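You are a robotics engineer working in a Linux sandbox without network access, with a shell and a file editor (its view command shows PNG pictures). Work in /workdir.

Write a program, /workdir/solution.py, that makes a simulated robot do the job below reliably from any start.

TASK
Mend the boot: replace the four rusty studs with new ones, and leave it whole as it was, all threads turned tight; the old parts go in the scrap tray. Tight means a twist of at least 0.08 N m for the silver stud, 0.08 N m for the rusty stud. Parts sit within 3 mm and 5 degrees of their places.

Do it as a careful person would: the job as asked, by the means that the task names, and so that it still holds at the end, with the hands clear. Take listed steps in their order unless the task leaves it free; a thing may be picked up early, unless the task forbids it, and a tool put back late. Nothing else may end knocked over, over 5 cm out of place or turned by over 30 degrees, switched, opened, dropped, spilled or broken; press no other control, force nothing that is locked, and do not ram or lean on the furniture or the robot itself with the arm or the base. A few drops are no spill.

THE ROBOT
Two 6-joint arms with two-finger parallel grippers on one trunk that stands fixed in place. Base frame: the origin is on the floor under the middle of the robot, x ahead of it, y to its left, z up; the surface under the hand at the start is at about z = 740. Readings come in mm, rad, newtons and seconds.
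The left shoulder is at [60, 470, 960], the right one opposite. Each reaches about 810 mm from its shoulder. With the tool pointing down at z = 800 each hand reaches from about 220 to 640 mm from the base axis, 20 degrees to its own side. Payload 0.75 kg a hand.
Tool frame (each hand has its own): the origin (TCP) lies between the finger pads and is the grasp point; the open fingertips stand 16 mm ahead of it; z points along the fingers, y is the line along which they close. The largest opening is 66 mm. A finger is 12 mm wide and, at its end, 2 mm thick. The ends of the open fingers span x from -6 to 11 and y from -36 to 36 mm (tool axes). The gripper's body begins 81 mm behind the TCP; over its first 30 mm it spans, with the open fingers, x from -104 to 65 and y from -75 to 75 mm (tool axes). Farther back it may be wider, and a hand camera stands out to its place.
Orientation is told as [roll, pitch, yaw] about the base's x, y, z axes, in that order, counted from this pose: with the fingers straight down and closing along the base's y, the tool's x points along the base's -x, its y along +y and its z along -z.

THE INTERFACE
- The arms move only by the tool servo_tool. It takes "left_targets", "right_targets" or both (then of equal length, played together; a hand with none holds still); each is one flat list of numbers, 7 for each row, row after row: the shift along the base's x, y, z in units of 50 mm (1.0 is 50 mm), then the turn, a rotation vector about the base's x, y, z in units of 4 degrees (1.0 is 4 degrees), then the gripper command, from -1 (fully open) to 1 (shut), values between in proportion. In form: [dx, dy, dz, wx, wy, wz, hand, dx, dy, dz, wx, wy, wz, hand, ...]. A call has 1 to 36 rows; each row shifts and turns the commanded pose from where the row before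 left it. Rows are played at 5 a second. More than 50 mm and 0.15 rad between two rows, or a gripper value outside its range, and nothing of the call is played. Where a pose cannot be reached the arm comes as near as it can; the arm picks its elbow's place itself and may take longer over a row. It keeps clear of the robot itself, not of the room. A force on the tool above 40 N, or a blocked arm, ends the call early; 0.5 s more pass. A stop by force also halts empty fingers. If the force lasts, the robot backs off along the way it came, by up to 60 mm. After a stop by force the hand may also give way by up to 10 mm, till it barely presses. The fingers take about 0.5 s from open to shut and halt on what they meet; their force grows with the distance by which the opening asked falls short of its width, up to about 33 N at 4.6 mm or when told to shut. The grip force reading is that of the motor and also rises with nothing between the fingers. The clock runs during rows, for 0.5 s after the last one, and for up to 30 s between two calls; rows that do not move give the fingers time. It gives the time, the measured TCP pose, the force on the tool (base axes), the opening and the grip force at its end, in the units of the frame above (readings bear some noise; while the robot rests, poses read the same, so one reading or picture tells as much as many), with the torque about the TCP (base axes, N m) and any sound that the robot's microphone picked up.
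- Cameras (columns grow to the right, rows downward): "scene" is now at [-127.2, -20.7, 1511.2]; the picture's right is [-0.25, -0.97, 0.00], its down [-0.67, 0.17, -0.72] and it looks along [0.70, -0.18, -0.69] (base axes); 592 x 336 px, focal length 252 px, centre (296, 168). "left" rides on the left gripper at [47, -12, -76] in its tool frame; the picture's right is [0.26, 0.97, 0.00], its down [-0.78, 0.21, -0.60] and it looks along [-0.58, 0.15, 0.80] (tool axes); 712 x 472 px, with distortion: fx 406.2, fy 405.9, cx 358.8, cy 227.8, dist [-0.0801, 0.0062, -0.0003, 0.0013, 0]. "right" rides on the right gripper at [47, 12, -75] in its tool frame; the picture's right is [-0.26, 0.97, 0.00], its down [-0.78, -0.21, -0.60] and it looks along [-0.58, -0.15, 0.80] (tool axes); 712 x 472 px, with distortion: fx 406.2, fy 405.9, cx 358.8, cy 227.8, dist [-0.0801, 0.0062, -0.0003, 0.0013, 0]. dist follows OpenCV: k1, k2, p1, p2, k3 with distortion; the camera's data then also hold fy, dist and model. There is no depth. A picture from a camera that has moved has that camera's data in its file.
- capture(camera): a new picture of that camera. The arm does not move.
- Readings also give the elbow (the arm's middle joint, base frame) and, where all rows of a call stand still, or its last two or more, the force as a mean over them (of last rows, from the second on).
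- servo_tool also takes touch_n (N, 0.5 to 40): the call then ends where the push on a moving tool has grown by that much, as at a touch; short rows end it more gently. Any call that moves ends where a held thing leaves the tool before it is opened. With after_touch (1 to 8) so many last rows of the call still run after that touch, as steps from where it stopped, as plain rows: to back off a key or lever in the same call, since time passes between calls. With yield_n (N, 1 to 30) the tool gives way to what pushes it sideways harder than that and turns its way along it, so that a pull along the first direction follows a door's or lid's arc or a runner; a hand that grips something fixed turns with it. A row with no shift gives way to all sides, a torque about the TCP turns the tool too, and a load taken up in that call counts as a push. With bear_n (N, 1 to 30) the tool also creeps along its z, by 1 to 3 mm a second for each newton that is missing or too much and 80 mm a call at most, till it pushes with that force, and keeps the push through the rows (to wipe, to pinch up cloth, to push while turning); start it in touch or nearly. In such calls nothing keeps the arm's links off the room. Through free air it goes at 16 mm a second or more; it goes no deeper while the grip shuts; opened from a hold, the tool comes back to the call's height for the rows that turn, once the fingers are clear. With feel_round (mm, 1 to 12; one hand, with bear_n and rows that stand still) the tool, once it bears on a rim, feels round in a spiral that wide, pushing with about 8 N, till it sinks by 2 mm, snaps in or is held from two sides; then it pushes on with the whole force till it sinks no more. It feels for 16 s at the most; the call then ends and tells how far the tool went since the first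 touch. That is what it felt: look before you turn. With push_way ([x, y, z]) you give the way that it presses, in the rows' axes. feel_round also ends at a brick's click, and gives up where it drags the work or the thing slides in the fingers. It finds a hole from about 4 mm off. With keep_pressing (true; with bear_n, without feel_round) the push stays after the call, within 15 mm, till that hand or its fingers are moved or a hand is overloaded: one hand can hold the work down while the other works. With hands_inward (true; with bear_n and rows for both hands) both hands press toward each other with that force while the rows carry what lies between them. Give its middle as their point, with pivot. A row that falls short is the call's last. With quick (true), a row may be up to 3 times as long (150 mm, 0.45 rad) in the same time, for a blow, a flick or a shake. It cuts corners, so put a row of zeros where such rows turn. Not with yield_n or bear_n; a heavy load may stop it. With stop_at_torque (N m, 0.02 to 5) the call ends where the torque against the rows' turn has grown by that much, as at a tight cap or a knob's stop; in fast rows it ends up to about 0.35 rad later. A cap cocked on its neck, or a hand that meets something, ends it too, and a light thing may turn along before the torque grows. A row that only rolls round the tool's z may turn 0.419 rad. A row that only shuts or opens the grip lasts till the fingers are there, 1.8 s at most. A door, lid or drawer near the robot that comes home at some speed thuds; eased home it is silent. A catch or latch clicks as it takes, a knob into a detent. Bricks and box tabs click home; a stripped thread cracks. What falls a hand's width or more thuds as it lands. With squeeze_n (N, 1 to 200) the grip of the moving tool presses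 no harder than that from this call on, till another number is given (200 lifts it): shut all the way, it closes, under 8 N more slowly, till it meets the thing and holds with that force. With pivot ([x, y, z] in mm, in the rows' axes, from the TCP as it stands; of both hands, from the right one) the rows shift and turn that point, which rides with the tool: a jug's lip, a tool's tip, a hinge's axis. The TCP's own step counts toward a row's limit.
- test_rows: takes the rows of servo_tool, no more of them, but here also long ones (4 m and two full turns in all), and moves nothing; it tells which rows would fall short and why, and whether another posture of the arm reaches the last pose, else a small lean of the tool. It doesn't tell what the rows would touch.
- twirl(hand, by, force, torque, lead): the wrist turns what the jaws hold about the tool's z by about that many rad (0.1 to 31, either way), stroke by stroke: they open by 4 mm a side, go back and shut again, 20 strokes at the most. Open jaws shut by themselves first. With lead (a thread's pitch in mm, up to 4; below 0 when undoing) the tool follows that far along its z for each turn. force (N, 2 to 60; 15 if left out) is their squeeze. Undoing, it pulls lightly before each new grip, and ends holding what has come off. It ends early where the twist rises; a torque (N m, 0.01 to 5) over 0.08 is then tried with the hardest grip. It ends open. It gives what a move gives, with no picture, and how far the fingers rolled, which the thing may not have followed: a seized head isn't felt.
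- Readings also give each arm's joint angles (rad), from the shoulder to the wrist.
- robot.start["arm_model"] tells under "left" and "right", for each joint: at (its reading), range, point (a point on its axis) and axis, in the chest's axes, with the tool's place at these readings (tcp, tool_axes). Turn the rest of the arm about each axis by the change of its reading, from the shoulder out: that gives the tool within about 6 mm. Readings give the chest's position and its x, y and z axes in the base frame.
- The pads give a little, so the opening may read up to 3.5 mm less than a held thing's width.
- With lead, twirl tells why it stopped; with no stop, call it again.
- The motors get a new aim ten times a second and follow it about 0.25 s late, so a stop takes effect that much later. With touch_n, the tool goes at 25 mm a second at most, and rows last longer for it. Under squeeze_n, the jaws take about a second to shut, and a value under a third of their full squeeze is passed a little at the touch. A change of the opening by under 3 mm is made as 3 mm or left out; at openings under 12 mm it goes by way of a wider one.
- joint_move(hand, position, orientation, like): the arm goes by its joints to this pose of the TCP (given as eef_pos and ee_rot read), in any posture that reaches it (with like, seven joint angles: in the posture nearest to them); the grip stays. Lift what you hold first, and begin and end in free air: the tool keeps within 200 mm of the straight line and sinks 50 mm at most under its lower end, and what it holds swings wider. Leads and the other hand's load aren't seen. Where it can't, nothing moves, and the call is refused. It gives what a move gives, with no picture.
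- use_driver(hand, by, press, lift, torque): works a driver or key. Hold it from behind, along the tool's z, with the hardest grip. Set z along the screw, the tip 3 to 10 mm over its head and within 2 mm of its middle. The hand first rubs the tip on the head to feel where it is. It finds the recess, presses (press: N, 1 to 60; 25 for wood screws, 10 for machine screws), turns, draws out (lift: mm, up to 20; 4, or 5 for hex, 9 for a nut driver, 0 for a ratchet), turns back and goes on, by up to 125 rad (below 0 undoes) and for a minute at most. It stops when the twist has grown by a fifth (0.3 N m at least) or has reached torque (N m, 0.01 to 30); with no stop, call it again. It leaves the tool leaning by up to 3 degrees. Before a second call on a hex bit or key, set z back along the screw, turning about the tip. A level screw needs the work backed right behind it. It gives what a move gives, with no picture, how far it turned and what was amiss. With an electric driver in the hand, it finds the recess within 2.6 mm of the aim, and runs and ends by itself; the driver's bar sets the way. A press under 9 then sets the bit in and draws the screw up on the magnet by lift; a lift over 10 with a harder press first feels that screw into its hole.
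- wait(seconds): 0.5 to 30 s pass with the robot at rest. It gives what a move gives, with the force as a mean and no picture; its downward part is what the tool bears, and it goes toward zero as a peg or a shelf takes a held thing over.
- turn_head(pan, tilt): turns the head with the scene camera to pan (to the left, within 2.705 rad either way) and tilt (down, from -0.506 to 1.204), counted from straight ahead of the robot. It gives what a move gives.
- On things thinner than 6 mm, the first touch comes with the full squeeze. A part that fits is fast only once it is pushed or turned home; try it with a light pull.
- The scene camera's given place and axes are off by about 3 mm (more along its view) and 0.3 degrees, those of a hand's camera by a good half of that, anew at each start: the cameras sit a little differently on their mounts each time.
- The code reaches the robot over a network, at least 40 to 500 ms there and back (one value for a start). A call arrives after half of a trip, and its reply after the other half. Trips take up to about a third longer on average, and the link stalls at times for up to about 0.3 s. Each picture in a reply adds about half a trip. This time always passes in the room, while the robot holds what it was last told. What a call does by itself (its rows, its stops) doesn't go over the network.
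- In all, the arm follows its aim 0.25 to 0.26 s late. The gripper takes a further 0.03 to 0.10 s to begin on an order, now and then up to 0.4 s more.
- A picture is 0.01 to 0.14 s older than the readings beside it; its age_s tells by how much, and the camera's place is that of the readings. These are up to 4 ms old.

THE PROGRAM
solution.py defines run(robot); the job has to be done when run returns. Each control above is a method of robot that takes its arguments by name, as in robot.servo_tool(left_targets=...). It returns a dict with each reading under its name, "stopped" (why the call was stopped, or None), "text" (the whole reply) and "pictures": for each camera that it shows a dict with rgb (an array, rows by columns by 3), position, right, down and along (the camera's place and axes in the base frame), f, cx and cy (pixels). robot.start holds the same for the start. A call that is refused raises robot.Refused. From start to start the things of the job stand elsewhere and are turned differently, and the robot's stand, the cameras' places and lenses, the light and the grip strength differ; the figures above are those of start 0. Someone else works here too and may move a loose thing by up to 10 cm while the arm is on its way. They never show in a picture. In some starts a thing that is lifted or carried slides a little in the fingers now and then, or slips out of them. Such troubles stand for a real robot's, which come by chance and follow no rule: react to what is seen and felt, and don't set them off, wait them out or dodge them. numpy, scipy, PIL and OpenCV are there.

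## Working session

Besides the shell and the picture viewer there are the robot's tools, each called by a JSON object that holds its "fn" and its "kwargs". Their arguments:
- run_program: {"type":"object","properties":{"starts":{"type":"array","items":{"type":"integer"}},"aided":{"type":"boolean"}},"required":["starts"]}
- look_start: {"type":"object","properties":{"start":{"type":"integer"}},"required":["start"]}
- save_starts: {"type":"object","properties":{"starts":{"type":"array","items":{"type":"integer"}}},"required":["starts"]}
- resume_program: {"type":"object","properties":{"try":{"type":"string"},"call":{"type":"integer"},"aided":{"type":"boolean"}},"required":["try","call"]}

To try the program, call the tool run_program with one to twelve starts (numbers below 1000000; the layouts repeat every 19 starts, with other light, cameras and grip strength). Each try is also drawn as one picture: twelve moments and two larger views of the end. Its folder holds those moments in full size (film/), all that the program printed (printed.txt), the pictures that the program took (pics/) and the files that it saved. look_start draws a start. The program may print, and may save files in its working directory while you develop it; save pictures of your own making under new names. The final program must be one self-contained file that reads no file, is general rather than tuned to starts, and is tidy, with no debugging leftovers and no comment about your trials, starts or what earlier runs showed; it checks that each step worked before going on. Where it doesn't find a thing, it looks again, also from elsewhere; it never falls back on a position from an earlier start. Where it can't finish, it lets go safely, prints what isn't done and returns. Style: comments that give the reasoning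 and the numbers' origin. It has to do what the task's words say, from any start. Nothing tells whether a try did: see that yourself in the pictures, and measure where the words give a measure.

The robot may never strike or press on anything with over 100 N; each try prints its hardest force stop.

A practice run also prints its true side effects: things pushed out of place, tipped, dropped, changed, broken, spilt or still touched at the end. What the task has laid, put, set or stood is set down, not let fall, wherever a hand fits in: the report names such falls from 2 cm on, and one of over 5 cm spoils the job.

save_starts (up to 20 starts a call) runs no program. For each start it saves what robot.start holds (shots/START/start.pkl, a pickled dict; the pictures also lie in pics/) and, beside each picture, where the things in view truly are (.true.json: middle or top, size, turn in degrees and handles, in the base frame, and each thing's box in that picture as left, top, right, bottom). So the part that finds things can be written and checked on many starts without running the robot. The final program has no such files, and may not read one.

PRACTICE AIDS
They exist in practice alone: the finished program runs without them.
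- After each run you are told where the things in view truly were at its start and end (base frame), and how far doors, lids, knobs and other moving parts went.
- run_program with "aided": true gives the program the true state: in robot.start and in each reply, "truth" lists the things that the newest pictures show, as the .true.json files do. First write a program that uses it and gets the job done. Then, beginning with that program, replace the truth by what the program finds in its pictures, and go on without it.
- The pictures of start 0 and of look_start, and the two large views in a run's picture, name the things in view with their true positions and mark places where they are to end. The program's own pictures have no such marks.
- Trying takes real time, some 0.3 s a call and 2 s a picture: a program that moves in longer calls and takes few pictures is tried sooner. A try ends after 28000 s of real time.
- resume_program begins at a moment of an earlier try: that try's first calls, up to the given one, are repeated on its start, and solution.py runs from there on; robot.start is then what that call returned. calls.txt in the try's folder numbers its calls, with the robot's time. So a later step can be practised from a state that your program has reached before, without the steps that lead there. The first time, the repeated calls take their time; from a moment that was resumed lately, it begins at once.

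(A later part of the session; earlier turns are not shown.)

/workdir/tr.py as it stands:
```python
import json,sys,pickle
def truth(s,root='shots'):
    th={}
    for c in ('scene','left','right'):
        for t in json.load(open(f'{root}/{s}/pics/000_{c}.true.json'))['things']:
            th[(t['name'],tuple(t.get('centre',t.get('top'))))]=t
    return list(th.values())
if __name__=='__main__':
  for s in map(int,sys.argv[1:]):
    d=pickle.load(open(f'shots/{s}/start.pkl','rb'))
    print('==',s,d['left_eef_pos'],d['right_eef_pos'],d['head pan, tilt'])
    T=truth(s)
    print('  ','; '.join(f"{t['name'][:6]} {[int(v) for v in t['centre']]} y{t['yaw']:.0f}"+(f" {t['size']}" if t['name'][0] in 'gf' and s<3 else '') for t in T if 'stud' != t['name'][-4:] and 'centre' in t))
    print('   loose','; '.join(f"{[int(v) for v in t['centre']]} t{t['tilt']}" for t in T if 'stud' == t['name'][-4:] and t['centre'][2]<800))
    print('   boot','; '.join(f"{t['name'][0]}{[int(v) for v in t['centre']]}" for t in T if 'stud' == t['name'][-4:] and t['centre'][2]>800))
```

{"fn": "run_program", "kwargs": {"starts": [2], "aided": true}}

```text
start 2: the program ran to its end; ended at 26 s after 22 calls; force stops 0; side effects: none; picture: runs/003_start2/film.png
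truly, at the start (base frame, mm): football boot middle [493.0, -245.0, 803.0], turned -151.0 degrees; silver stud middle [469.0, 101.0, 758.0], turned -170.0 degrees; silver stud middle [456.0, 149.0, 751.0], turned 76.0 degrees; silver stud middle [463.0, -230.0, 871.0], turned -151.0 degrees; silver stud middle [647.0, 200.0, 750.0], turned 123.0 degrees; silver stud middle [523.0, 66.0, 750.0], turned -95.0 degrees; silver stud middle [448.0, -303.0, 871.0], turned -151.0 degrees; rusty stud middle [560.0, -182.0, 871.0], turned -151.0 degrees; rusty stud middle [582.0, -223.0, 871.0], turned -151.0 degrees; rusty stud middle [490.0, -279.0, 871.0], turned -151.0 degrees; rusty stud middle [420.0, -252.0, 871.0], turned -151.0 degrees; scrap top [532.0, -24.0, 744.0], turned -81.0 degrees; scrap tray middle [532.0, -24.0, 755.0], turned -81.0 degrees; green stud block middle [535.0, 160.0, 749.0], turned -90.0 degrees
truly, at the end (base frame, mm): football boot middle [493.0, -245.0, 803.0], turned -151.0 degrees; silver stud middle [469.0, 101.0, 758.0], turned -170.0 degrees; silver stud middle [456.0, 149.0, 751.0], turned 76.0 degrees; silver stud middle [463.0, -230.0, 871.0], turned -151.0 degrees; silver stud middle [647.0, 200.0, 750.0], turned 123.0 degrees; silver stud middle [523.0, 66.0, 750.0], turned -95.0 degrees; silver stud middle [448.0, -303.0, 871.0], turned -151.0 degrees; rusty stud middle [582.0, -223.0, 871.0], turned -151.0 degrees; rusty stud middle [490.0, -279.0, 871.0], turned -151.0 degrees; scrap top [524.0, -22.0, 744.0], turned -80.0 degrees; scrap tray middle [524.0, -22.0, 755.0], turned -80.0 degrees; green stud block middle [535.0, 160.0, 749.0], turned -90.0 degrees
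 0.] [0. 0. 0.] 0.63 6.6 [367.2, 73.9, 1008.7] [0.007, 0.007, -0.003] [1.8, -2.1, 2.1] [0.11, 0.06, 0.01] 66.1 [0.911, 0.536, 0.0, 0.965, 0.002, 1.651, 0.906] None []
mv [0. 0. 0.] [0. 0. 0.] 0.89 8.4 [367.2, 73.9, 1008.7] [0.007, 0.007, -0.003] [2.4, -3.5, 1.9] [0.14, 0.01, 0.03] 66.1 [0.911, 0.536, 0.0, 0.967, 0.002, 1.651, 0.906] None []
mv [ 147.8   -3.9 -178.7] [0. 0. 0.] 1.33 11.1 [508.4, 73.9, 831.4] [0.007, 0.012, 0.002] [-3.9, 3.9, 0.7] [-0.09, -0.06, -0.02] 66.1 [0.723, 1.213, 0.0, 0.284, 0.003, 1.658, 0.724] None []
taken
mv [  0.   0. -40.] [0. 0. 0.] 0.59 12.3 [505.2, 72.8, 785.9] [0.012, 0.017, -0.007] [4.3, -3.4, 1.1] [0.14, 0.06, 0.01] 66.1 [0.728, 1.213, 0.0, 0.436, 0.003, 1.513, 0.719] None []
mv [ 0.  0. 30.] [  0. -25.   0.] 1.16 14.1 [504.9, 73.5, 805.0] [0.023, -0.405, -0.012] [6.6, -7.3, -2.9] [0.04, 0.1, 0.06] 66.1 [0.829, 0.867, 0.0, 1.115, -0.387, 0.929, 1.018] None []
mv [  0.   0. 100.] [ 0. 25.  0.] 0.97 16.0 [510.1, 72.5, 904.9] [0.004, -0.086, -0.001] [-0.9, 1.0, 1.8] [-0.05, -0.12, 0.0] 66.1 [0.744, 1.112, 0.0, 0.244, -0.061, 1.726, 0.73] None []
mv [ 133.4   21.6 -159.5] [0. 0. 0.] 1.32 18.4 [484.9, -282.2, 939.6] [-0.009, 0.023, 0.003] [-5.3, -2.5, -0.8] [-0.05, 0.1, -0.01] 66.1 [0.415, 0.422, 0.0, 1.382, 0.002, 1.36, 0.412] None []
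mv [  0.   0. -25.] [0. 0. 0.] 0.55 19.4 [488.6, -280.3, 917.0] [-0.003, 0.011, 0.003] [-1.3, 1.3, 2.6] [-0.02, 0.09, 0.01] 66.1 [0.415, 0.449, 0.0, 1.419, 0.002, 1.285, 0.41] None []
right hand would fall short: row 1 (row 1: the arm is stretched; short by 77.0 mm and 0.0 rad; no clear posture reaches the last pose from here)
time_s: 25.8
left_eef_pos: [508.0, 74.4, 892.2]
left_ee_rot: [0.017, -0.061, -0.005]
left_wrist_force: [0.4, 0.3, -0.7]
left_mean force: [-0.26, 0.45, -1.02]
left_wrist_torque: [-0.04, -0.07, 0.0]
left_finger_gap: 0.0
left_grip_force: 0.1
left_joint angles: [0.742, 1.141, 0.0, 0.227, -0.054, 1.742, 0.726]
left_elbow: [279.0, 269.1, 1031.2]
right_eef_pos: [488.5, -280.4, 916.6]
right_ee_rot: [-0.003, 0.009, 0.003]
right_wrist_force: [0.8, 0.4, 2.0]
right_mean force: [0.5, 0.26, 2.21]
right_wrist_torque: [-0.07, 0.13, 0.03]
right_finger_gap: 66.1
right_grip_force: 0.1
right_joint angles: [0.415, 0.449, 0.0, 1.419, 0.002, 1.283, 0.41]
right_elbow: [228.0, -395.8, 1203.9]
chest position: [-0.3, -0.1, 959.9]
chest axes: [[1.0, 0.0, 0.0], [0.0, 1.0, 0.0], [0.0, 0.0, 1.0]]
head pan, tilt: [-0.26, 0.726]
fingers rolled: 0.0
strokes: 0
stopped: the jaws are shut, and hold nothing
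```

```bash
cd /workdir; ls runs/003_start2 runs/003_start2/*/; head -c 3500 runs/003_start2/printed.txt; cat runs/003_start2/calls.txt | cut -c1-150 | head -8; python3 -c "
from PIL import Image
import glob
fs=sorted(f for f in glob.glob('runs/003_start2/pics/*.png') if '000_' not in f)
print(fs)
im=Image.new('RGB',(712*2,472*((len(fs)+1)//2)))
for i,f in enumerate(fs): im.paste(Image.open(f),((i%2)*712,(i//2)*472))
im.save('v/a.png')"
```

```text
runs/003_start2:
calls.txt
film
film.png
pics
printed.txt
solution.py

runs/003_start2/film/:
00_0s.png
01_0s.png
02_6s.png
03_6s.png
04_11s.png
05_11s.png
06_18s.png
07_18s.png
08_26s.png
09_26s.png
10_26s.png
11_26s.png

runs/003_start2/pics/:
000_left.json
000_left.png
000_right.json
000_right.png
000_scene.json
000_scene.png
013_left.json
013_left.png
015_left.json
015_left.png
017_left.json
017_left.png
021_right.json
021_right.png
023_right.json
023_right.png
mv [0. 0. 0.] [0. 0. 0.] 0.56 0.8 [344.6, 73.0, 1007.0] [0.012, 0.009, -0.005] [0.6, 0.8, -0.5] [0.08, -0.05, -0.01] 66.1 [0.948, 0.482, 0.0, 1.061, 0.002, 1.614, 0.942] None []
time_s: 0.8
left_eef_pos: [344.6, 73.0, 1007.0]
left_ee_rot: [0.012, 0.009, -0.005]
left_wrist_force: [0.6, 0.8, -0.5]
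left_mean force: [-0.32, 0.45, -0.07]
left_wrist_torque: [0.08, -0.05, -0.01]
left_finger_gap: 66.1
left_grip_force: 0.1
left_joint angles: [0.948, 0.482, 0.0, 1.061, 0.002, 1.614, 0.942]
left_elbow: [171.8, 314.1, 1198.0]
right_eef_pos: [356.6, -301.6, 1099.5]
right_ee_rot: [-0.007, 0.016, 0.002]
right_wrist_force: [-1.4, 0.3, -0.9]
right_mean force: [-0.75, -0.55, -0.77]
right_wrist_torque: [0.09, -0.11, 0.0]
right_finger_gap: 66.1
right_grip_force: 0.1
right_joint angles: [0.515, -0.044, 0.0, 1.491, 0.002, 1.712, 0.513]
right_elbow: [100.9, -447.1, 1262.0]
left joints allow a turn about the tool's z of: [4.014, -2.094]
chest position: [-0.3, -0.1, 959.9]
chest axes: [[1.0, 0.0, 0.0], [0.0, 1.0, 0.0], [0.0, 0.0, 1.0]]
head pan, tilt: [-0.26, 0.726]
dict_keys(['stopped', 'text', 'time_s', 'left_eef_pos', 'left_ee_rot', 'left_wrist_force', 'left_mean force', 'left_wrist_torque', 'left_finger_gap', 'left_grip_force', 'left_joint angles', 'left_elbow', 'right_eef_pos', 'right_ee_rot', 'right_wrist_force', 'right_mean force', 'right_wrist_torque', 'right_finger_gap', 'right_grip_force', 'right_joint angles', 'right_elbow', "left joints allow a turn about the tool's z of", 'chest position', 'chest axes', 'head pan, tilt', 'truth', 'pictures'])
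mv [0. 0. 0.] [0. 0. 0.] 0.43 1.6 [344.6, 73.0, 1007.0] [0.012, 0.009, -0.005] [0.0, 1.5, -1.1] [0.05, -0.02, 0.02] 66.1 [0.948, 0.482, 0.0, 1.061, 0.002, 1.614, 0.942] None []
mv [10.  0.  0.] [0. 0. 0.] 0.44 2.5 [353.6, 74.3, 1010.1] [0.006, 0.005, -0.002] [-5.0, 6.0, -2.4] [-0.06, -0.07, 0.02] 66.1 [0.932, 0.494, 0.0, 1.03, 0.002, 1.625, 0.929] None []
mv [10.  0.  0.] [0. 0. 0.] 0.45 3.3 [363.6, 74.7, 1010.1] [0.006, 0.005, -0.003] [-5.8, 6.4, -2.9] [-0.12, -0.1, 0.0] 66.1 [0.916, 0.52, 0.0, 0.984, 0.002, 1.644, 0.911] None []
mv [2. 0. 0.] [0. 0. 0.] 0.44 4.1 [365.0, 73.1, 1010.0] [0.005, 0.005, -0.005] [-5.7, 6.1, -3.1] [-0.06, -0.13, -0.01] 66.1 [0.915, 0.531, 0.0, 0.97, 0.002, 1.649, 0.909] None []
mv [2. 0. 0.] [0. 0. 0.] 0.44 5.0 [367.4, 73.2, 1009.8] [0.005, 0.005, -0.004] [-4.3, 5.9, -3.2] [-0.04, -0.13, 0.01] 66.1 [0.911, 0.536, 0.0, 0.962, 0.002, 1.653, 0.906] None []
mv [-2.  0.  0.] [0. 0. 0.] 0.42 5.8 [367.4, 73.2, 1009.8] [0.005, 0.005, -0.004] [-2.8, 4.5, -0.3] [0.0, -0.05, -0.02] 66.1 [0.911, 0.536, 0.0, 0.962, 0.002, 1.653, 0.906] None []
mv [-2.  0.  0.] [0. 0. 0.] 0.63 6.6 [367.2, 73.9, 1008.7] [0.007, 0.007, -0.003] [1.8, -2.1, 2.1] [0.11, 0.06, 0.01] 66.1 [0.911, 0.536, 0.0, 0.965, 0.002, 1.651, 0.906] None []
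mv [0. 0. 0.] [0. 0. 0.] 0.89 8.4 [367.2, 73.9, 1008.7] [0.007, 0.007, -0.003] [2.4, -3.5, 1.9] [0.14, 0.01, 0.03] 66.1 [0.911, 0.536, 0.0, 0.967, 0.002, 1.651, 0.906] None []
mv [ 147.8   -3.9 -178.7] [0. 0. 0.] 1.33 11.1 [508.4, 73.9, 831.4] [0.007, 0.012, 0.002] [-3.9, 3.9, 0.7] [-0.09, -0.06, -0.02] 66.1 [0.723, 1.213, 0.0, 0.284, 0.003, 1.658, 0.724] None []
taken
mv [  0.   0. -40.] [0. 0. 0.] 0.59 12.3 [505.2, 72.8, 785.9] [0.012, 0.017, -0.007] [4.3, -3.4, 1.1] [0.14, 0.06, 0.01] 66.1 [0.728, 1.213, 0.0, 0.436, 0.003, 1.513, 0.719] None []
mv [ 0.  0. 30.] [  0. -25.   0.] 1.16 14.1 [504.9, 73.5, 805.0] [0.023, -0.405, -0.012] [6.6, -7.3, -2.9] [0.04, 0.1, 0.06] 66.1 [0.81 0.8 s servo_tool
2 1.6 s servo_tool
3 2.5 s servo_tool
4 3.3 s servo_tool
5 4.1 s servo_tool
6 5.0 s servo_tool
7 5.8 s servo_tool
8 6.6 s servo_tool
['runs/003_start2/pics/013_left.png', 'runs/003_start2/pics/015_left.png', 'runs/003_start2/pics/017_left.png', 'runs/003_start2/pics/021_right.png', 'runs/003_start2/pics/023_right.png']
```

View /workdir/v/a.png

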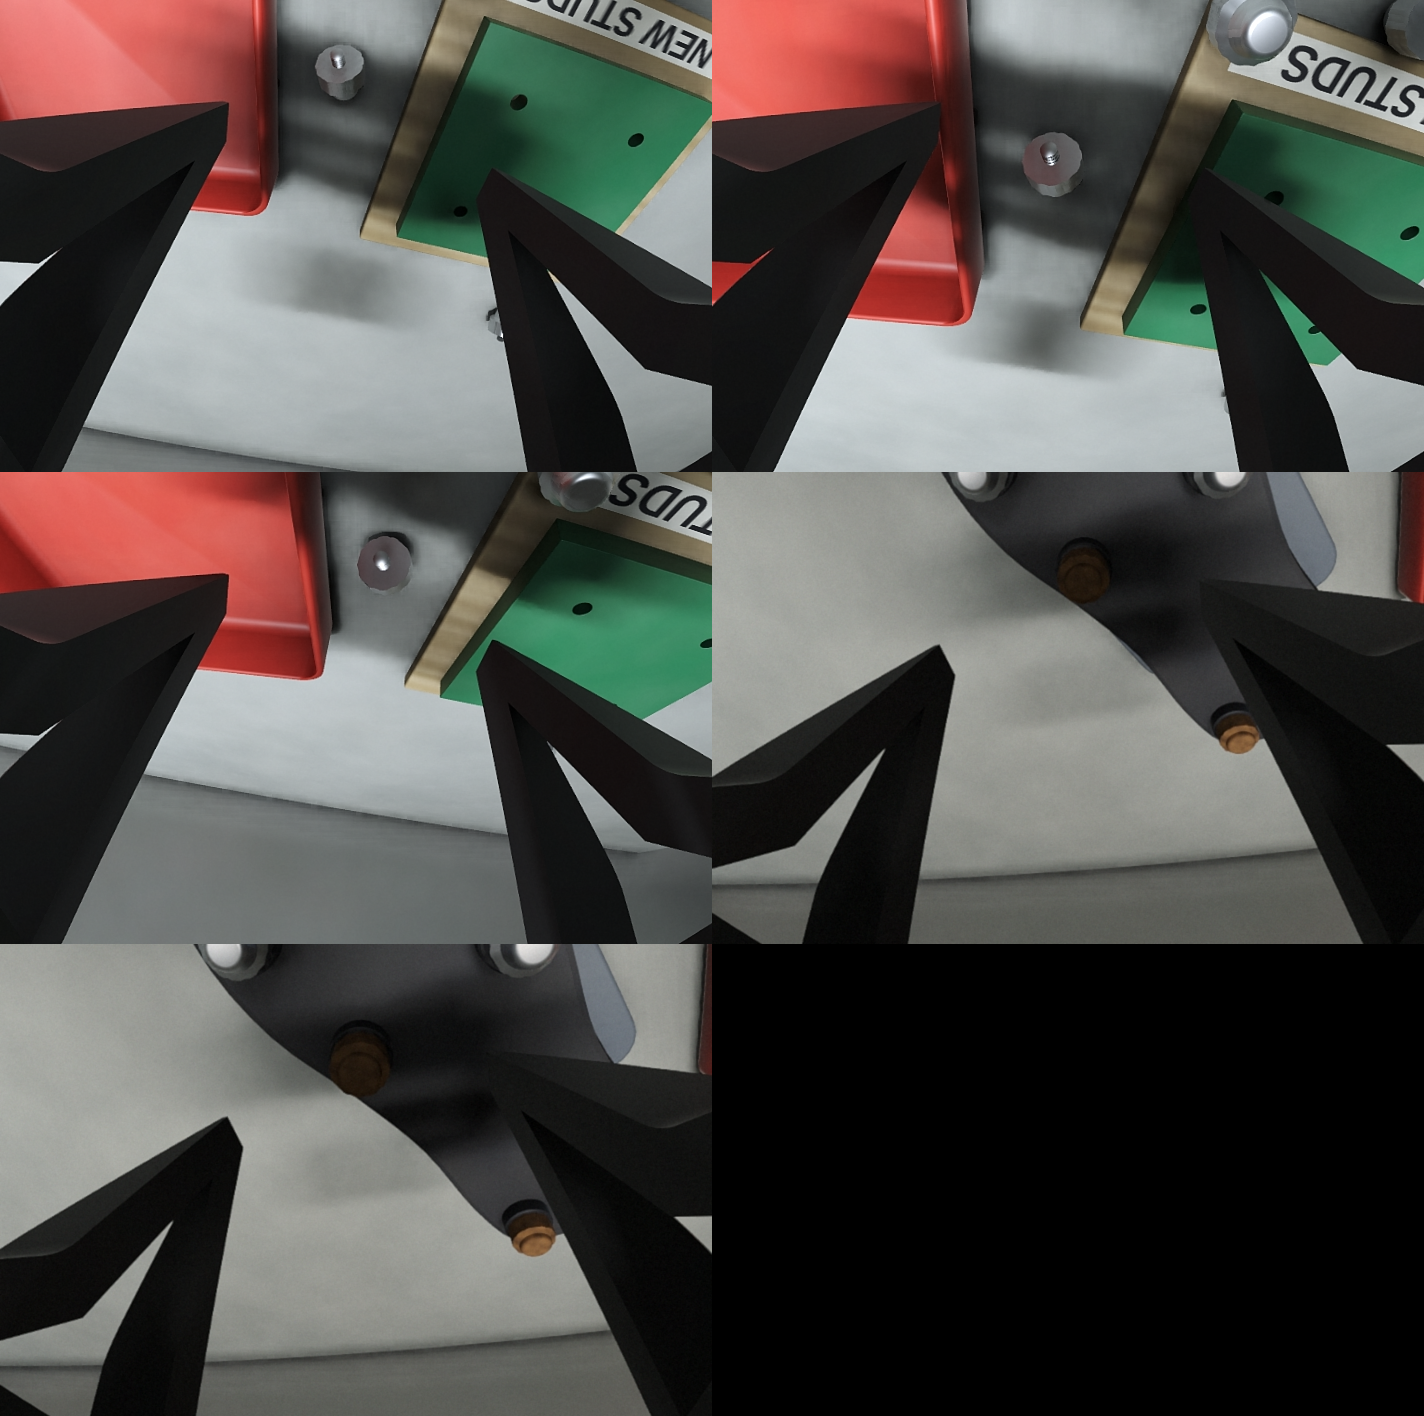

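{"fn": "save_starts", "kwargs": {"starts": [19,20,21,22,23,24,25,26,27,28,29,30,31,32,33,34,35,36,37,38]}}

```text
shots/19: start.pkl, pics/000_scene.true.json, pics/000_right.true.json, pics/000_left.true.json
shots/20: start.pkl, pics/000_scene.true.json, pics/000_right.true.json, pics/000_left.true.json
shots/21: start.pkl, pics/000_scene.true.json, pics/000_right.true.json, pics/000_left.true.json
shots/22: start.pkl, pics/000_scene.true.json, pics/000_right.true.json, pics/000_left.true.json
shots/23: start.pkl, pics/000_scene.true.json, pics/000_right.true.json, pics/000_left.true.json
shots/24: start.pkl, pics/000_scene.true.json, pics/000_right.true.json, pics/000_left.true.json
shots/25: start.pkl, pics/000_scene.true.json, pics/000_right.true.json, pics/000_left.true.json
shots/26: start.pkl, pics/000_scene.true.json, pics/000_right.true.json, pics/000_left.true.json
shots/27: start.pkl, pics/000_scene.true.json, pics/000_right.true.json, pics/000_left.true.json
shots/28: start.pkl, pics/000_scene.true.json, pics/000_right.true.json, pics/000_left.true.json
shots/29: start.pkl, pics/000_scene.true.json, pics/000_right.true.json, pics/000_left.true.json
shots/30: start.pkl, pics/000_scene.true.json, pics/000_right.true.json, pics/000_left.true.json
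shots/31: start.pkl, pics/000_scene.true.json, pics/000_right.true.json, pics/000_left.true.json
shots/32: start.pkl, pics/000_scene.true.json, pics/000_right.true.json, pics/000_left.true.json
shots/33: start.pkl, pics/000_scene.true.json, pics/000_right.true.json, pics/000_left.true.json
shots/34: start.pkl, pics/000_scene.true.json, pics/000_right.true.json, pics/000_left.true.json
shots/35: start.pkl, pics/000_scene.true.json, pics/000_right.true.json, pics/000_left.true.json
shots/36: start.pkl, pics/000_scene.true.json, pics/000_right.true.json, pics/000_left.true.json
shots/37: start.pkl, pics/000_scene.true.json, pics/000_right.true.json, pics/000_left.true.json
shots/38: start.pkl, pics/000_scene.true.json, pics/000_right.true.json, pics/000_left.true.json
```

```bash
cd /workdir; python3 tr.py 19 20 21 22 38 29 31; cat > kin0.py <<'E'
import numpy as np
from scipy.spatial.transform import Rotation as Ro
R0=np.diag([-1.,1,-1])
def Rz(a): c,s=np.cos(a),np.sin(a); return np.array([[c,-s,0],[s,c,0],[0,0,1.]])
def Ry(a): c,s=np.cos(a),np.sin(a); return np.array([[c,0,s],[0,1.,0],[-s,0,c]])
def Rx(a): c,s=np.cos(a),np.sin(a); return np.array([[1.,0,0],[0,c,-s],[0,s,c]])
def fk(h,q):
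    m=-1 if h=='left' else 1
    p=np.array([60,-470.*m,960]);R=Rz(m*q[0])@Ry(q[1]);p=p+R@[60,0,300]
    R=R@Ry(q[2]);p=p+R@[0,0,300]
    R=R@Rz(m*q[3])@Ry(q[4])@Rz(m*q[5])
    return p+R@[0,0,199.7],R
if __name__=='__main__':
    import pickle
    for s in range(0,39,5):
        d=pickle.load(open(f'shots/{s}/start.pkl','rb'))
        for h in('left','right'):
            a=d['arm_model'][h];q=np.delete(a['at'],2)
            p,R=fk(h,q)
            Rr=Ro.from_euler('xyz',d[h+'_ee_rot']).as_matrix()@R0
            c=d['pictures'][h];Rc=np.array([c['right'],c['down'],c['along']]).T
            print(s,h,(p-d[h+'_eef_pos']).round(2),Ro.from_matrix(R@Rr.T).as_rotvec().round(4),(Rr.T@(c['position']-d[h+'_eef_pos'])).round(1),Ro.from_matrix(Rr.T@Rc).as_rotvec().round(3),c['f'],c['cx'],c['cy'],c['dist'][:2],d['pictures']['scene']['f'])
E
python3 kin0.py
```

```text
== 19 [287.4, -2.4, 1006.1] [349.5, -285.6, 1102.6] [-0.188, 0.709]
   footba [573, -343, 803] y-172; scrap  [595, -50, 755] y-31; green  [585, 160, 749] y-90
   loose [702, 125, 750] t121; [522, 102, 758] t0; [519, 201, 758] t0; [696, 189, 750] t180
   boot s[551, -318, 871]; s[511, -381, 871]; r[658, -308, 871]; r[664, -353, 871]; r[559, -373, 871]; r[503, -323, 871]
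== 20 [284.1, 49.0, 1064.5] [305.1, -286.0, 1104.9] [-0.058, 0.829]
   footba [505, -266, 803] y-174; scrap  [527, -72, 755] y17; green  [535, 160, 749] y-90
   loose [502, 97, 758] t0; [651, 152, 749] t90
   boot s[484, -240, 871]; s[443, -302, 871]; r[591, -233, 871]; r[597, -279, 871]; r[491, -296, 871]; r[436, -245, 871]
== 21 [283.3, 54.5, 1072.5] [325.7, -261.5, 1079.4] [-0.34, 0.949]
   footba [493, -245, 803] y-151; scrap  [532, -24, 755] y-81; green  [535, 160, 749] y-90
   loose [469, 101, 758] t0; [456, 149, 751] t172; [647, 200, 750] t121; [523, 66, 750] t121
   boot s[463, -230, 871]; s[448, -303, 871]; r[560, -182, 871]; r[582, -223, 871]; r[490, -279, 871]; r[420, -252, 871]
== 22 [275.5, 87.3, 1083.9] [332.9, -116.2, 1033.8] [-0.164, 0.988]
   footba [484, -104, 803] y-146
   loose [529, 411, 750] t121; [601, 198, 749] t90; [509, 220, 749] t90
   boot s[454, -91, 871]; s[445, -165, 871]; r[546, -36, 871]; r[571, -74, 871]; r[485, -138, 871]; r[413, -117, 871]
== 38 [396.6, 606.7, 1048.6] [320.2, -355.8, 1039.6] [-0.332, 0.721]
   footba [573, -343, 803] y-172
   loose 
   boot s[551, -318, 871]; s[511, -381, 871]; r[658, -308, 871]; r[664, -353, 871]; r[559, -373, 871]; r[503, -323, 871]
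== 29 [350.8, 26.5, 1006.0] [374.7, -341.5, 1084.1] [0.157, 1.065]
   footba [355, -230, 803] y173; scrap  [554, -53, 755] y85; green  [549, 152, 749] y-87
   loose [586, 218, 758] t0; [612, 163, 757] t39; [589, 92, 758] t0
   boot s[341, -200, 871]; s[286, -251, 871]; r[446, -218, 871]; r[441, -263, 871]; r[334, -256, 871]; r[293, -194, 871]
== 31 [287.0, 24.8, 1057.7] [332.2, -394.7, 1131.1] [-0.089, 0.668]
   footba [486, -314, 803] y-171; scrap  [531, -92, 755] y42; green  [585, 110, 749] y-90
   loose [572, 36, 749] t39; [560, 222, 749] t90; [679, 94, 750] t180; [647, 161, 757] t43
   boot s[425, -352, 871]; r[571, -278, 871]; r[577, -323, 871]; r[472, -344, 871]; r[416, -295, 871]
0 left [ 0.18 -0.22 -0.28] [-0.0011  0.0011 -0.0004] [ 47.  -11.9 -74.8] [-0.545 -0.418  1.262] 406.2 358.8 227.8 [-0.0801  0.0062] 252.0
0 right [0.23 0.31 0.14] [0.0003 0.0013 0.0012] [ 47.2  13.2 -76.7] [-0.45  -0.58   1.758] 406.2 358.8 227.8 [-0.0801  0.0062] 252.0
5 left [ 0.13 -0.3  -0.13] [-0.0003  0.0013 -0.001 ] [ 47.3 -12.1 -74.7] [-0.542 -0.418  1.265] 406.2 358.8 227.8 [-0.0801  0.0062] 240.4
5 right [0.24 0.6  0.11] [-0.0002  0.0007  0.0012] [ 47.2  13.7 -76.7] [-0.447 -0.583  1.76 ] 406.2 358.8 227.8 [-0.0801  0.0062] 240.4
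10 left [ 0.31 -0.11  0.  ] [ 0.0012  0.0011 -0.0012] [ 47.4 -12.1 -74.6] [-0.546 -0.418  1.264] 406.2 358.8 227.8 [-0.0801  0.0062] 236.1
10 right [0.07 0.35 0.15] [0.0006 0.0006 0.0007] [ 47.3  13.5 -76.9] [-0.45  -0.582  1.758] 406.2 358.8 227.8 [-0.0801  0.0062] 236.1
15 left [ 0.14 -0.24 -0.12] [-0.0001  0.001  -0.0014] [ 47.2 -11.9 -74.8] [-0.544 -0.418  1.264] 406.2 358.8 227.8 [-0.0801  0.0062] 201.6
15 right [ 0.24 -0.28  0.04] [-0.0008  0.0009  0.0003] [ 47.1  13.7 -77. ] [-0.448 -0.583  1.759] 406.2 358.8 227.8 [-0.0801  0.0062] 201.6
20 left [-0.01 -0.49 -0.18] [ 0.0003  0.0004 -0.    ] [ 47.5 -12.2 -74.6] [-0.543 -0.419  1.264] 406.2 358.8 227.8 [-0.0801  0.0062] 238.9
20 right [0.24 0.37 0.11] [-0.0001  0.0009  0.0009] [ 47.2  13.6 -76.8] [-0.447 -0.584  1.76 ] 406.2 358.8 227.8 [-0.0801  0.0062] 238.9
25 left [-0.05 -0.2  -0.23] [ 0.0002  0.001  -0.0009] [ 47.3 -11.7 -74.7] [-0.544 -0.419  1.264] 406.2 358.8 227.8 [-0.0801  0.0062] 228.2
25 right [0.23 0.23 0.05] [-0.0003  0.0014  0.0006] [ 47.2  13.3 -76.8] [-0.448 -0.582  1.759] 406.2 358.8 227.8 [-0.0801  0.0062] 228.2
30 left [ 0.33 -0.17 -0.03] [-0.0006  0.0002 -0.001 ] [ 47.  -11.7 -74.7] [-0.542 -0.421  1.263] 406.2 358.8 227.8 [-0.0801  0.0062] 230.1
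30 right [ 0.21  0.15 -0.04] [-0.0002  0.0006 -0.0002] [ 47.2  13.2 -76.6] [-0.447 -0.585  1.759] 406.2 358.8 227.8 [-0.0801  0.0062] 230.1
35 left [ 0.09 -0.31 -0.22] [-0.      0.0004 -0.0019] [ 47.3 -11.9 -74.8] [-0.545 -0.418  1.266] 406.2 358.8 227.8 [-0.0801  0.0062] 277.5
35 right [0.37 0.15 0.09] [ 0.0008 -0.0001  0.0011] [ 47.   13.2 -76.7] [-0.45  -0.58   1.759] 406.2 358.8 227.8 [-0.0801  0.0062] 277.5
```

```bash
cd /workdir; mkdir -p src; cat > src/base0.py <<'E'
import numpy as np, time, pickle, cv2
from scipy.spatial.transform import Rotation as Ro
R0=np.diag([-1.,1,-1])
def Rz(a): c,s=np.cos(a),np.sin(a); return np.array([[c,-s,0],[s,c,0],[0,0,1.]])
def Ry(a): c,s=np.cos(a),np.sin(a); return np.array([[c,0,s],[0,1.,0],[-s,0,c]])
def Rx(a): c,s=np.cos(a),np.sin(a); return np.array([[1.,0,0],[0,c,-s],[0,s,c]])
def rexp(w): return cv2.Rodrigues(np.asarray(w,float))[0]
def rlog(R): return Ro.from_matrix(R).as_rotvec()
def unit(v): v=np.asarray(v,float); return v/np.linalg.norm(v)
MIR={'left':-1,'right':1}
LO=np.array([-3.05,-1.815,0.035,-3.054,-1.83,-3.054]);HI=np.array([3.05,1.2217,3.1,3.054,2.199,3.054])
UP=np.hypot(60,300);OFF=np.arctan2(60,300)
def fk(h,q):
    m=MIR[h]
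    p=np.array([60,-470.*m,960]);R=Rz(m*q[0])@Ry(q[1]);p=p+R@[60,0,300]
    R=R@Ry(q[2]);p=p+R@[0,0,300]
    R=R@Rz(m*q[3])@Ry(q[4])@Rz(m*q[5])
    return p+R@[0,0,199.7],R
def ik(h,p,R,margin=0.02):
    m=MIR[h];w=p-R[:,2]*199.7-[60,-470.*m,960]
    d=np.linalg.norm(w);c=(d*d-UP*UP-9e4)/(2*UP*300)
    if abs(c)>0.9995: return None
    e=np.arccos(c);a=np.arctan2(w[1],w[0])
    u=np.arctan2(np.hypot(w[0],w[1]),w[2])-np.arctan2(300*np.sin(e),UP+300*c)
    W=(Rz(a)@Ry(u+e)).T@R
    q=np.array([m*a,u-OFF,e+OFF,m*np.arctan2(W[1,2],W[0,2]),np.arccos(np.clip(W[2,2],-1,1)),m*np.arctan2(W[2,1],-W[2,0])])
    return q if np.all(q>LO+margin) and np.all(q<HI-margin) else None
def rd(r,h): return np.array(r[h+'_eef_pos']),Ro.from_euler('xyz',r[h+'_ee_rot']).as_matrix()@R0
def tool(az,tilt,roll=0):
    "z leans by tilt toward azimuth az; roll 0 has the camera on the side away from az"
    return Rz(az)@Ry(-tilt)@R0@Rz(roll)
LOG=[]
class Arm:
    def __init__(s,robot,h):
        s.rb=robot;s.h=h;s.r=robot.start;s.g=-1;s.cmd=rd(s.r,h)
    def log(s,kind,**kw):
        LOG.append(dict(kind=kind,h=s.h,cmd=s.cmd,g=s.g,r={k:v for k,v in s.r.items() if k not in('pictures','truth','arm_model')},**kw))
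    @property
    def q(s): return np.delete(s.r[s.h+'_joint angles'],2)
    @property
    def pose(s): return rd(s.r,s.h)
    def show(s,t=''):
        r=s.r;h=s.h;p,R=s.pose
        print(t,r['time_s'],p,'lag',(p-s.cmd[0]).round(1),np.degrees(rlog(R@s.cmd[1].T)).round(1),'F',r[h+'_wrist_force'],r[h+'_wrist_torque'],'gap',r[h+'_finger_gap'],r[h+'_grip_force'],r['stopped'] or '',r.get('sound',''))
    def jm(s,p,R):
        s.r=s.rb.joint_move(hand=s.h,position=[float(v) for v in p],orientation=[float(v) for v in Ro.from_matrix(R@R0).as_euler('xyz')],like=[float(v) for v in np.insert(ik(s.h,p,R),2,0)])
        s.cmd=(np.array(p,float),R);s.log('jm')
    def play(s,poses,g=None,**kw):
        if g is not None and np.isscalar(g): s.g=g;g=None
        for i in range(0,len(poses),36):
            rows=[]
            for j,(p,R) in enumerate(poses[i:i+36]):
                if g is not None: s.g=g[i+j]
                rows+=list((p-s.cmd[0])/50)+list(np.degrees(rlog(R@s.cmd[1].T))/4)+[s.g];s.cmd=(np.array(p,float),R)
            s.r=s.rb.servo_tool(**{s.h+'_targets':[float(v) for v in rows]},**kw);s.log('servo',kw=kw)
            if s.r['stopped']: break
        return s.r
    def line(s,p,R=None,v=25,w=0.12,hold=0,**kw):
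        p0,Ra=s.cmd;R=Ra if R is None else R;p=np.array(p,float);a=rlog(R@Ra.T)
        n=int(max(1,np.ceil(np.linalg.norm(p-p0)/v),np.ceil(np.linalg.norm(a)/w)))
        return s.play([(p0+(p-p0)*t,rexp(a*t)@Ra) for t in np.linspace(0,1,n+1)[1:]]+[(p,R)]*hold,**kw)
    def joints(s,q,v=35,**kw):
        q0=ik(s.h,*s.cmd,margin=-.01);n=1
        while True:
            P=[fk(s.h,q0+(q-q0)*t) for t in np.linspace(0,1,n+1)]
            if all(np.linalg.norm(a[0]-b[0])<v and np.linalg.norm(rlog(a[1]@b[1].T))<0.14 for a,b in zip(P,P[1:])): break
            n+=1
        return s.play(P[1:],**kw)
    def go(s,p,R,**kw): return s.joints(ik(s.h,np.array(p,float),R),**kw)
    def cap(s,cam=None):
        cam=cam or s.h
        s.r=s.rb.capture(camera=cam) if False else s.r
        r=s.rb.capture(camera=cam);pic=r['pictures'][cam]
        s.log('cap',pic=pic,cam=cam,truth=r.get('truth'),keys=list(r));return pic
def save(): pickle.dump(LOG,open('log.pkl','wb'))
def things(r,name):
    t=r['truth'];t=t['things'] if isinstance(t,dict) else t
    return [x for x in t if x['name']==name]
E
cat > src/e1.py <<'E'
def run(robot):
    rng=np.random.default_rng(1)
    print(type(robot.start['truth']))
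    for h,name in (('left','green stud block'),('right','football boot')):
        A=Arm(robot,h);c=np.array(things(robot.start,name)[0]['centre']);c[2]=758 if h=='left' else 870
        pic=robot.start['pictures'][h];p,R=A.pose
        cp=R.T@(pic['position']-p);cz=R.T@pic['along']
        home=(p+[0,0,0],R0)
        A.jm(*home);A.show('jm')
        az=np.arctan2(c[1]+470*MIR[h],c[0]-60)
        k=0
        while k<26:
            R=tool(az+rng.uniform(-1,1)*(1.2 if k%2 else .3),rng.uniform(-.3,.8),0)@Rz(rng.uniform(-1.5,1.5))
            p=c-R@(cp+unit(cz+[.1,0,.1])*rng.uniform(190,330))
            q=ik(h,p,R,0.08)
            if q is None or p[2]<c[2]+85 or q[4]<.3 or abs(q[3])>1.3: continue
            if h=='right' and p[1]>-120: continue
            q0=ik(h,*A.cmd,margin=-.01)
            if min(fk(h,q0+(q-q0)*t)[0][2] for t in np.linspace(0,1,10))<c[2]+70: continue
            A.joints(q);A.show(k);A.cap();k+=1
            if k in(3,9,15,21):
                for i in range(8):
                    q=ik(h,*A.cmd,margin=-.01)+rng.normal(0,.015,6)
                    A.joints(q)
                A.cap()
        A.go([250,-MIR[h]*420,1000],R0)
    save()
E
cat src/base0.py src/e1.py > solution.py
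```

```text
(no output)
```

{"fn": "run_program", "kwargs": {"starts": [2,8,6], "aided": true}}

```text
start 2: the simulator could not run this start; take another

start 8: the simulator could not run this start; take another

start 6: the simulator could not run this start; take another
```

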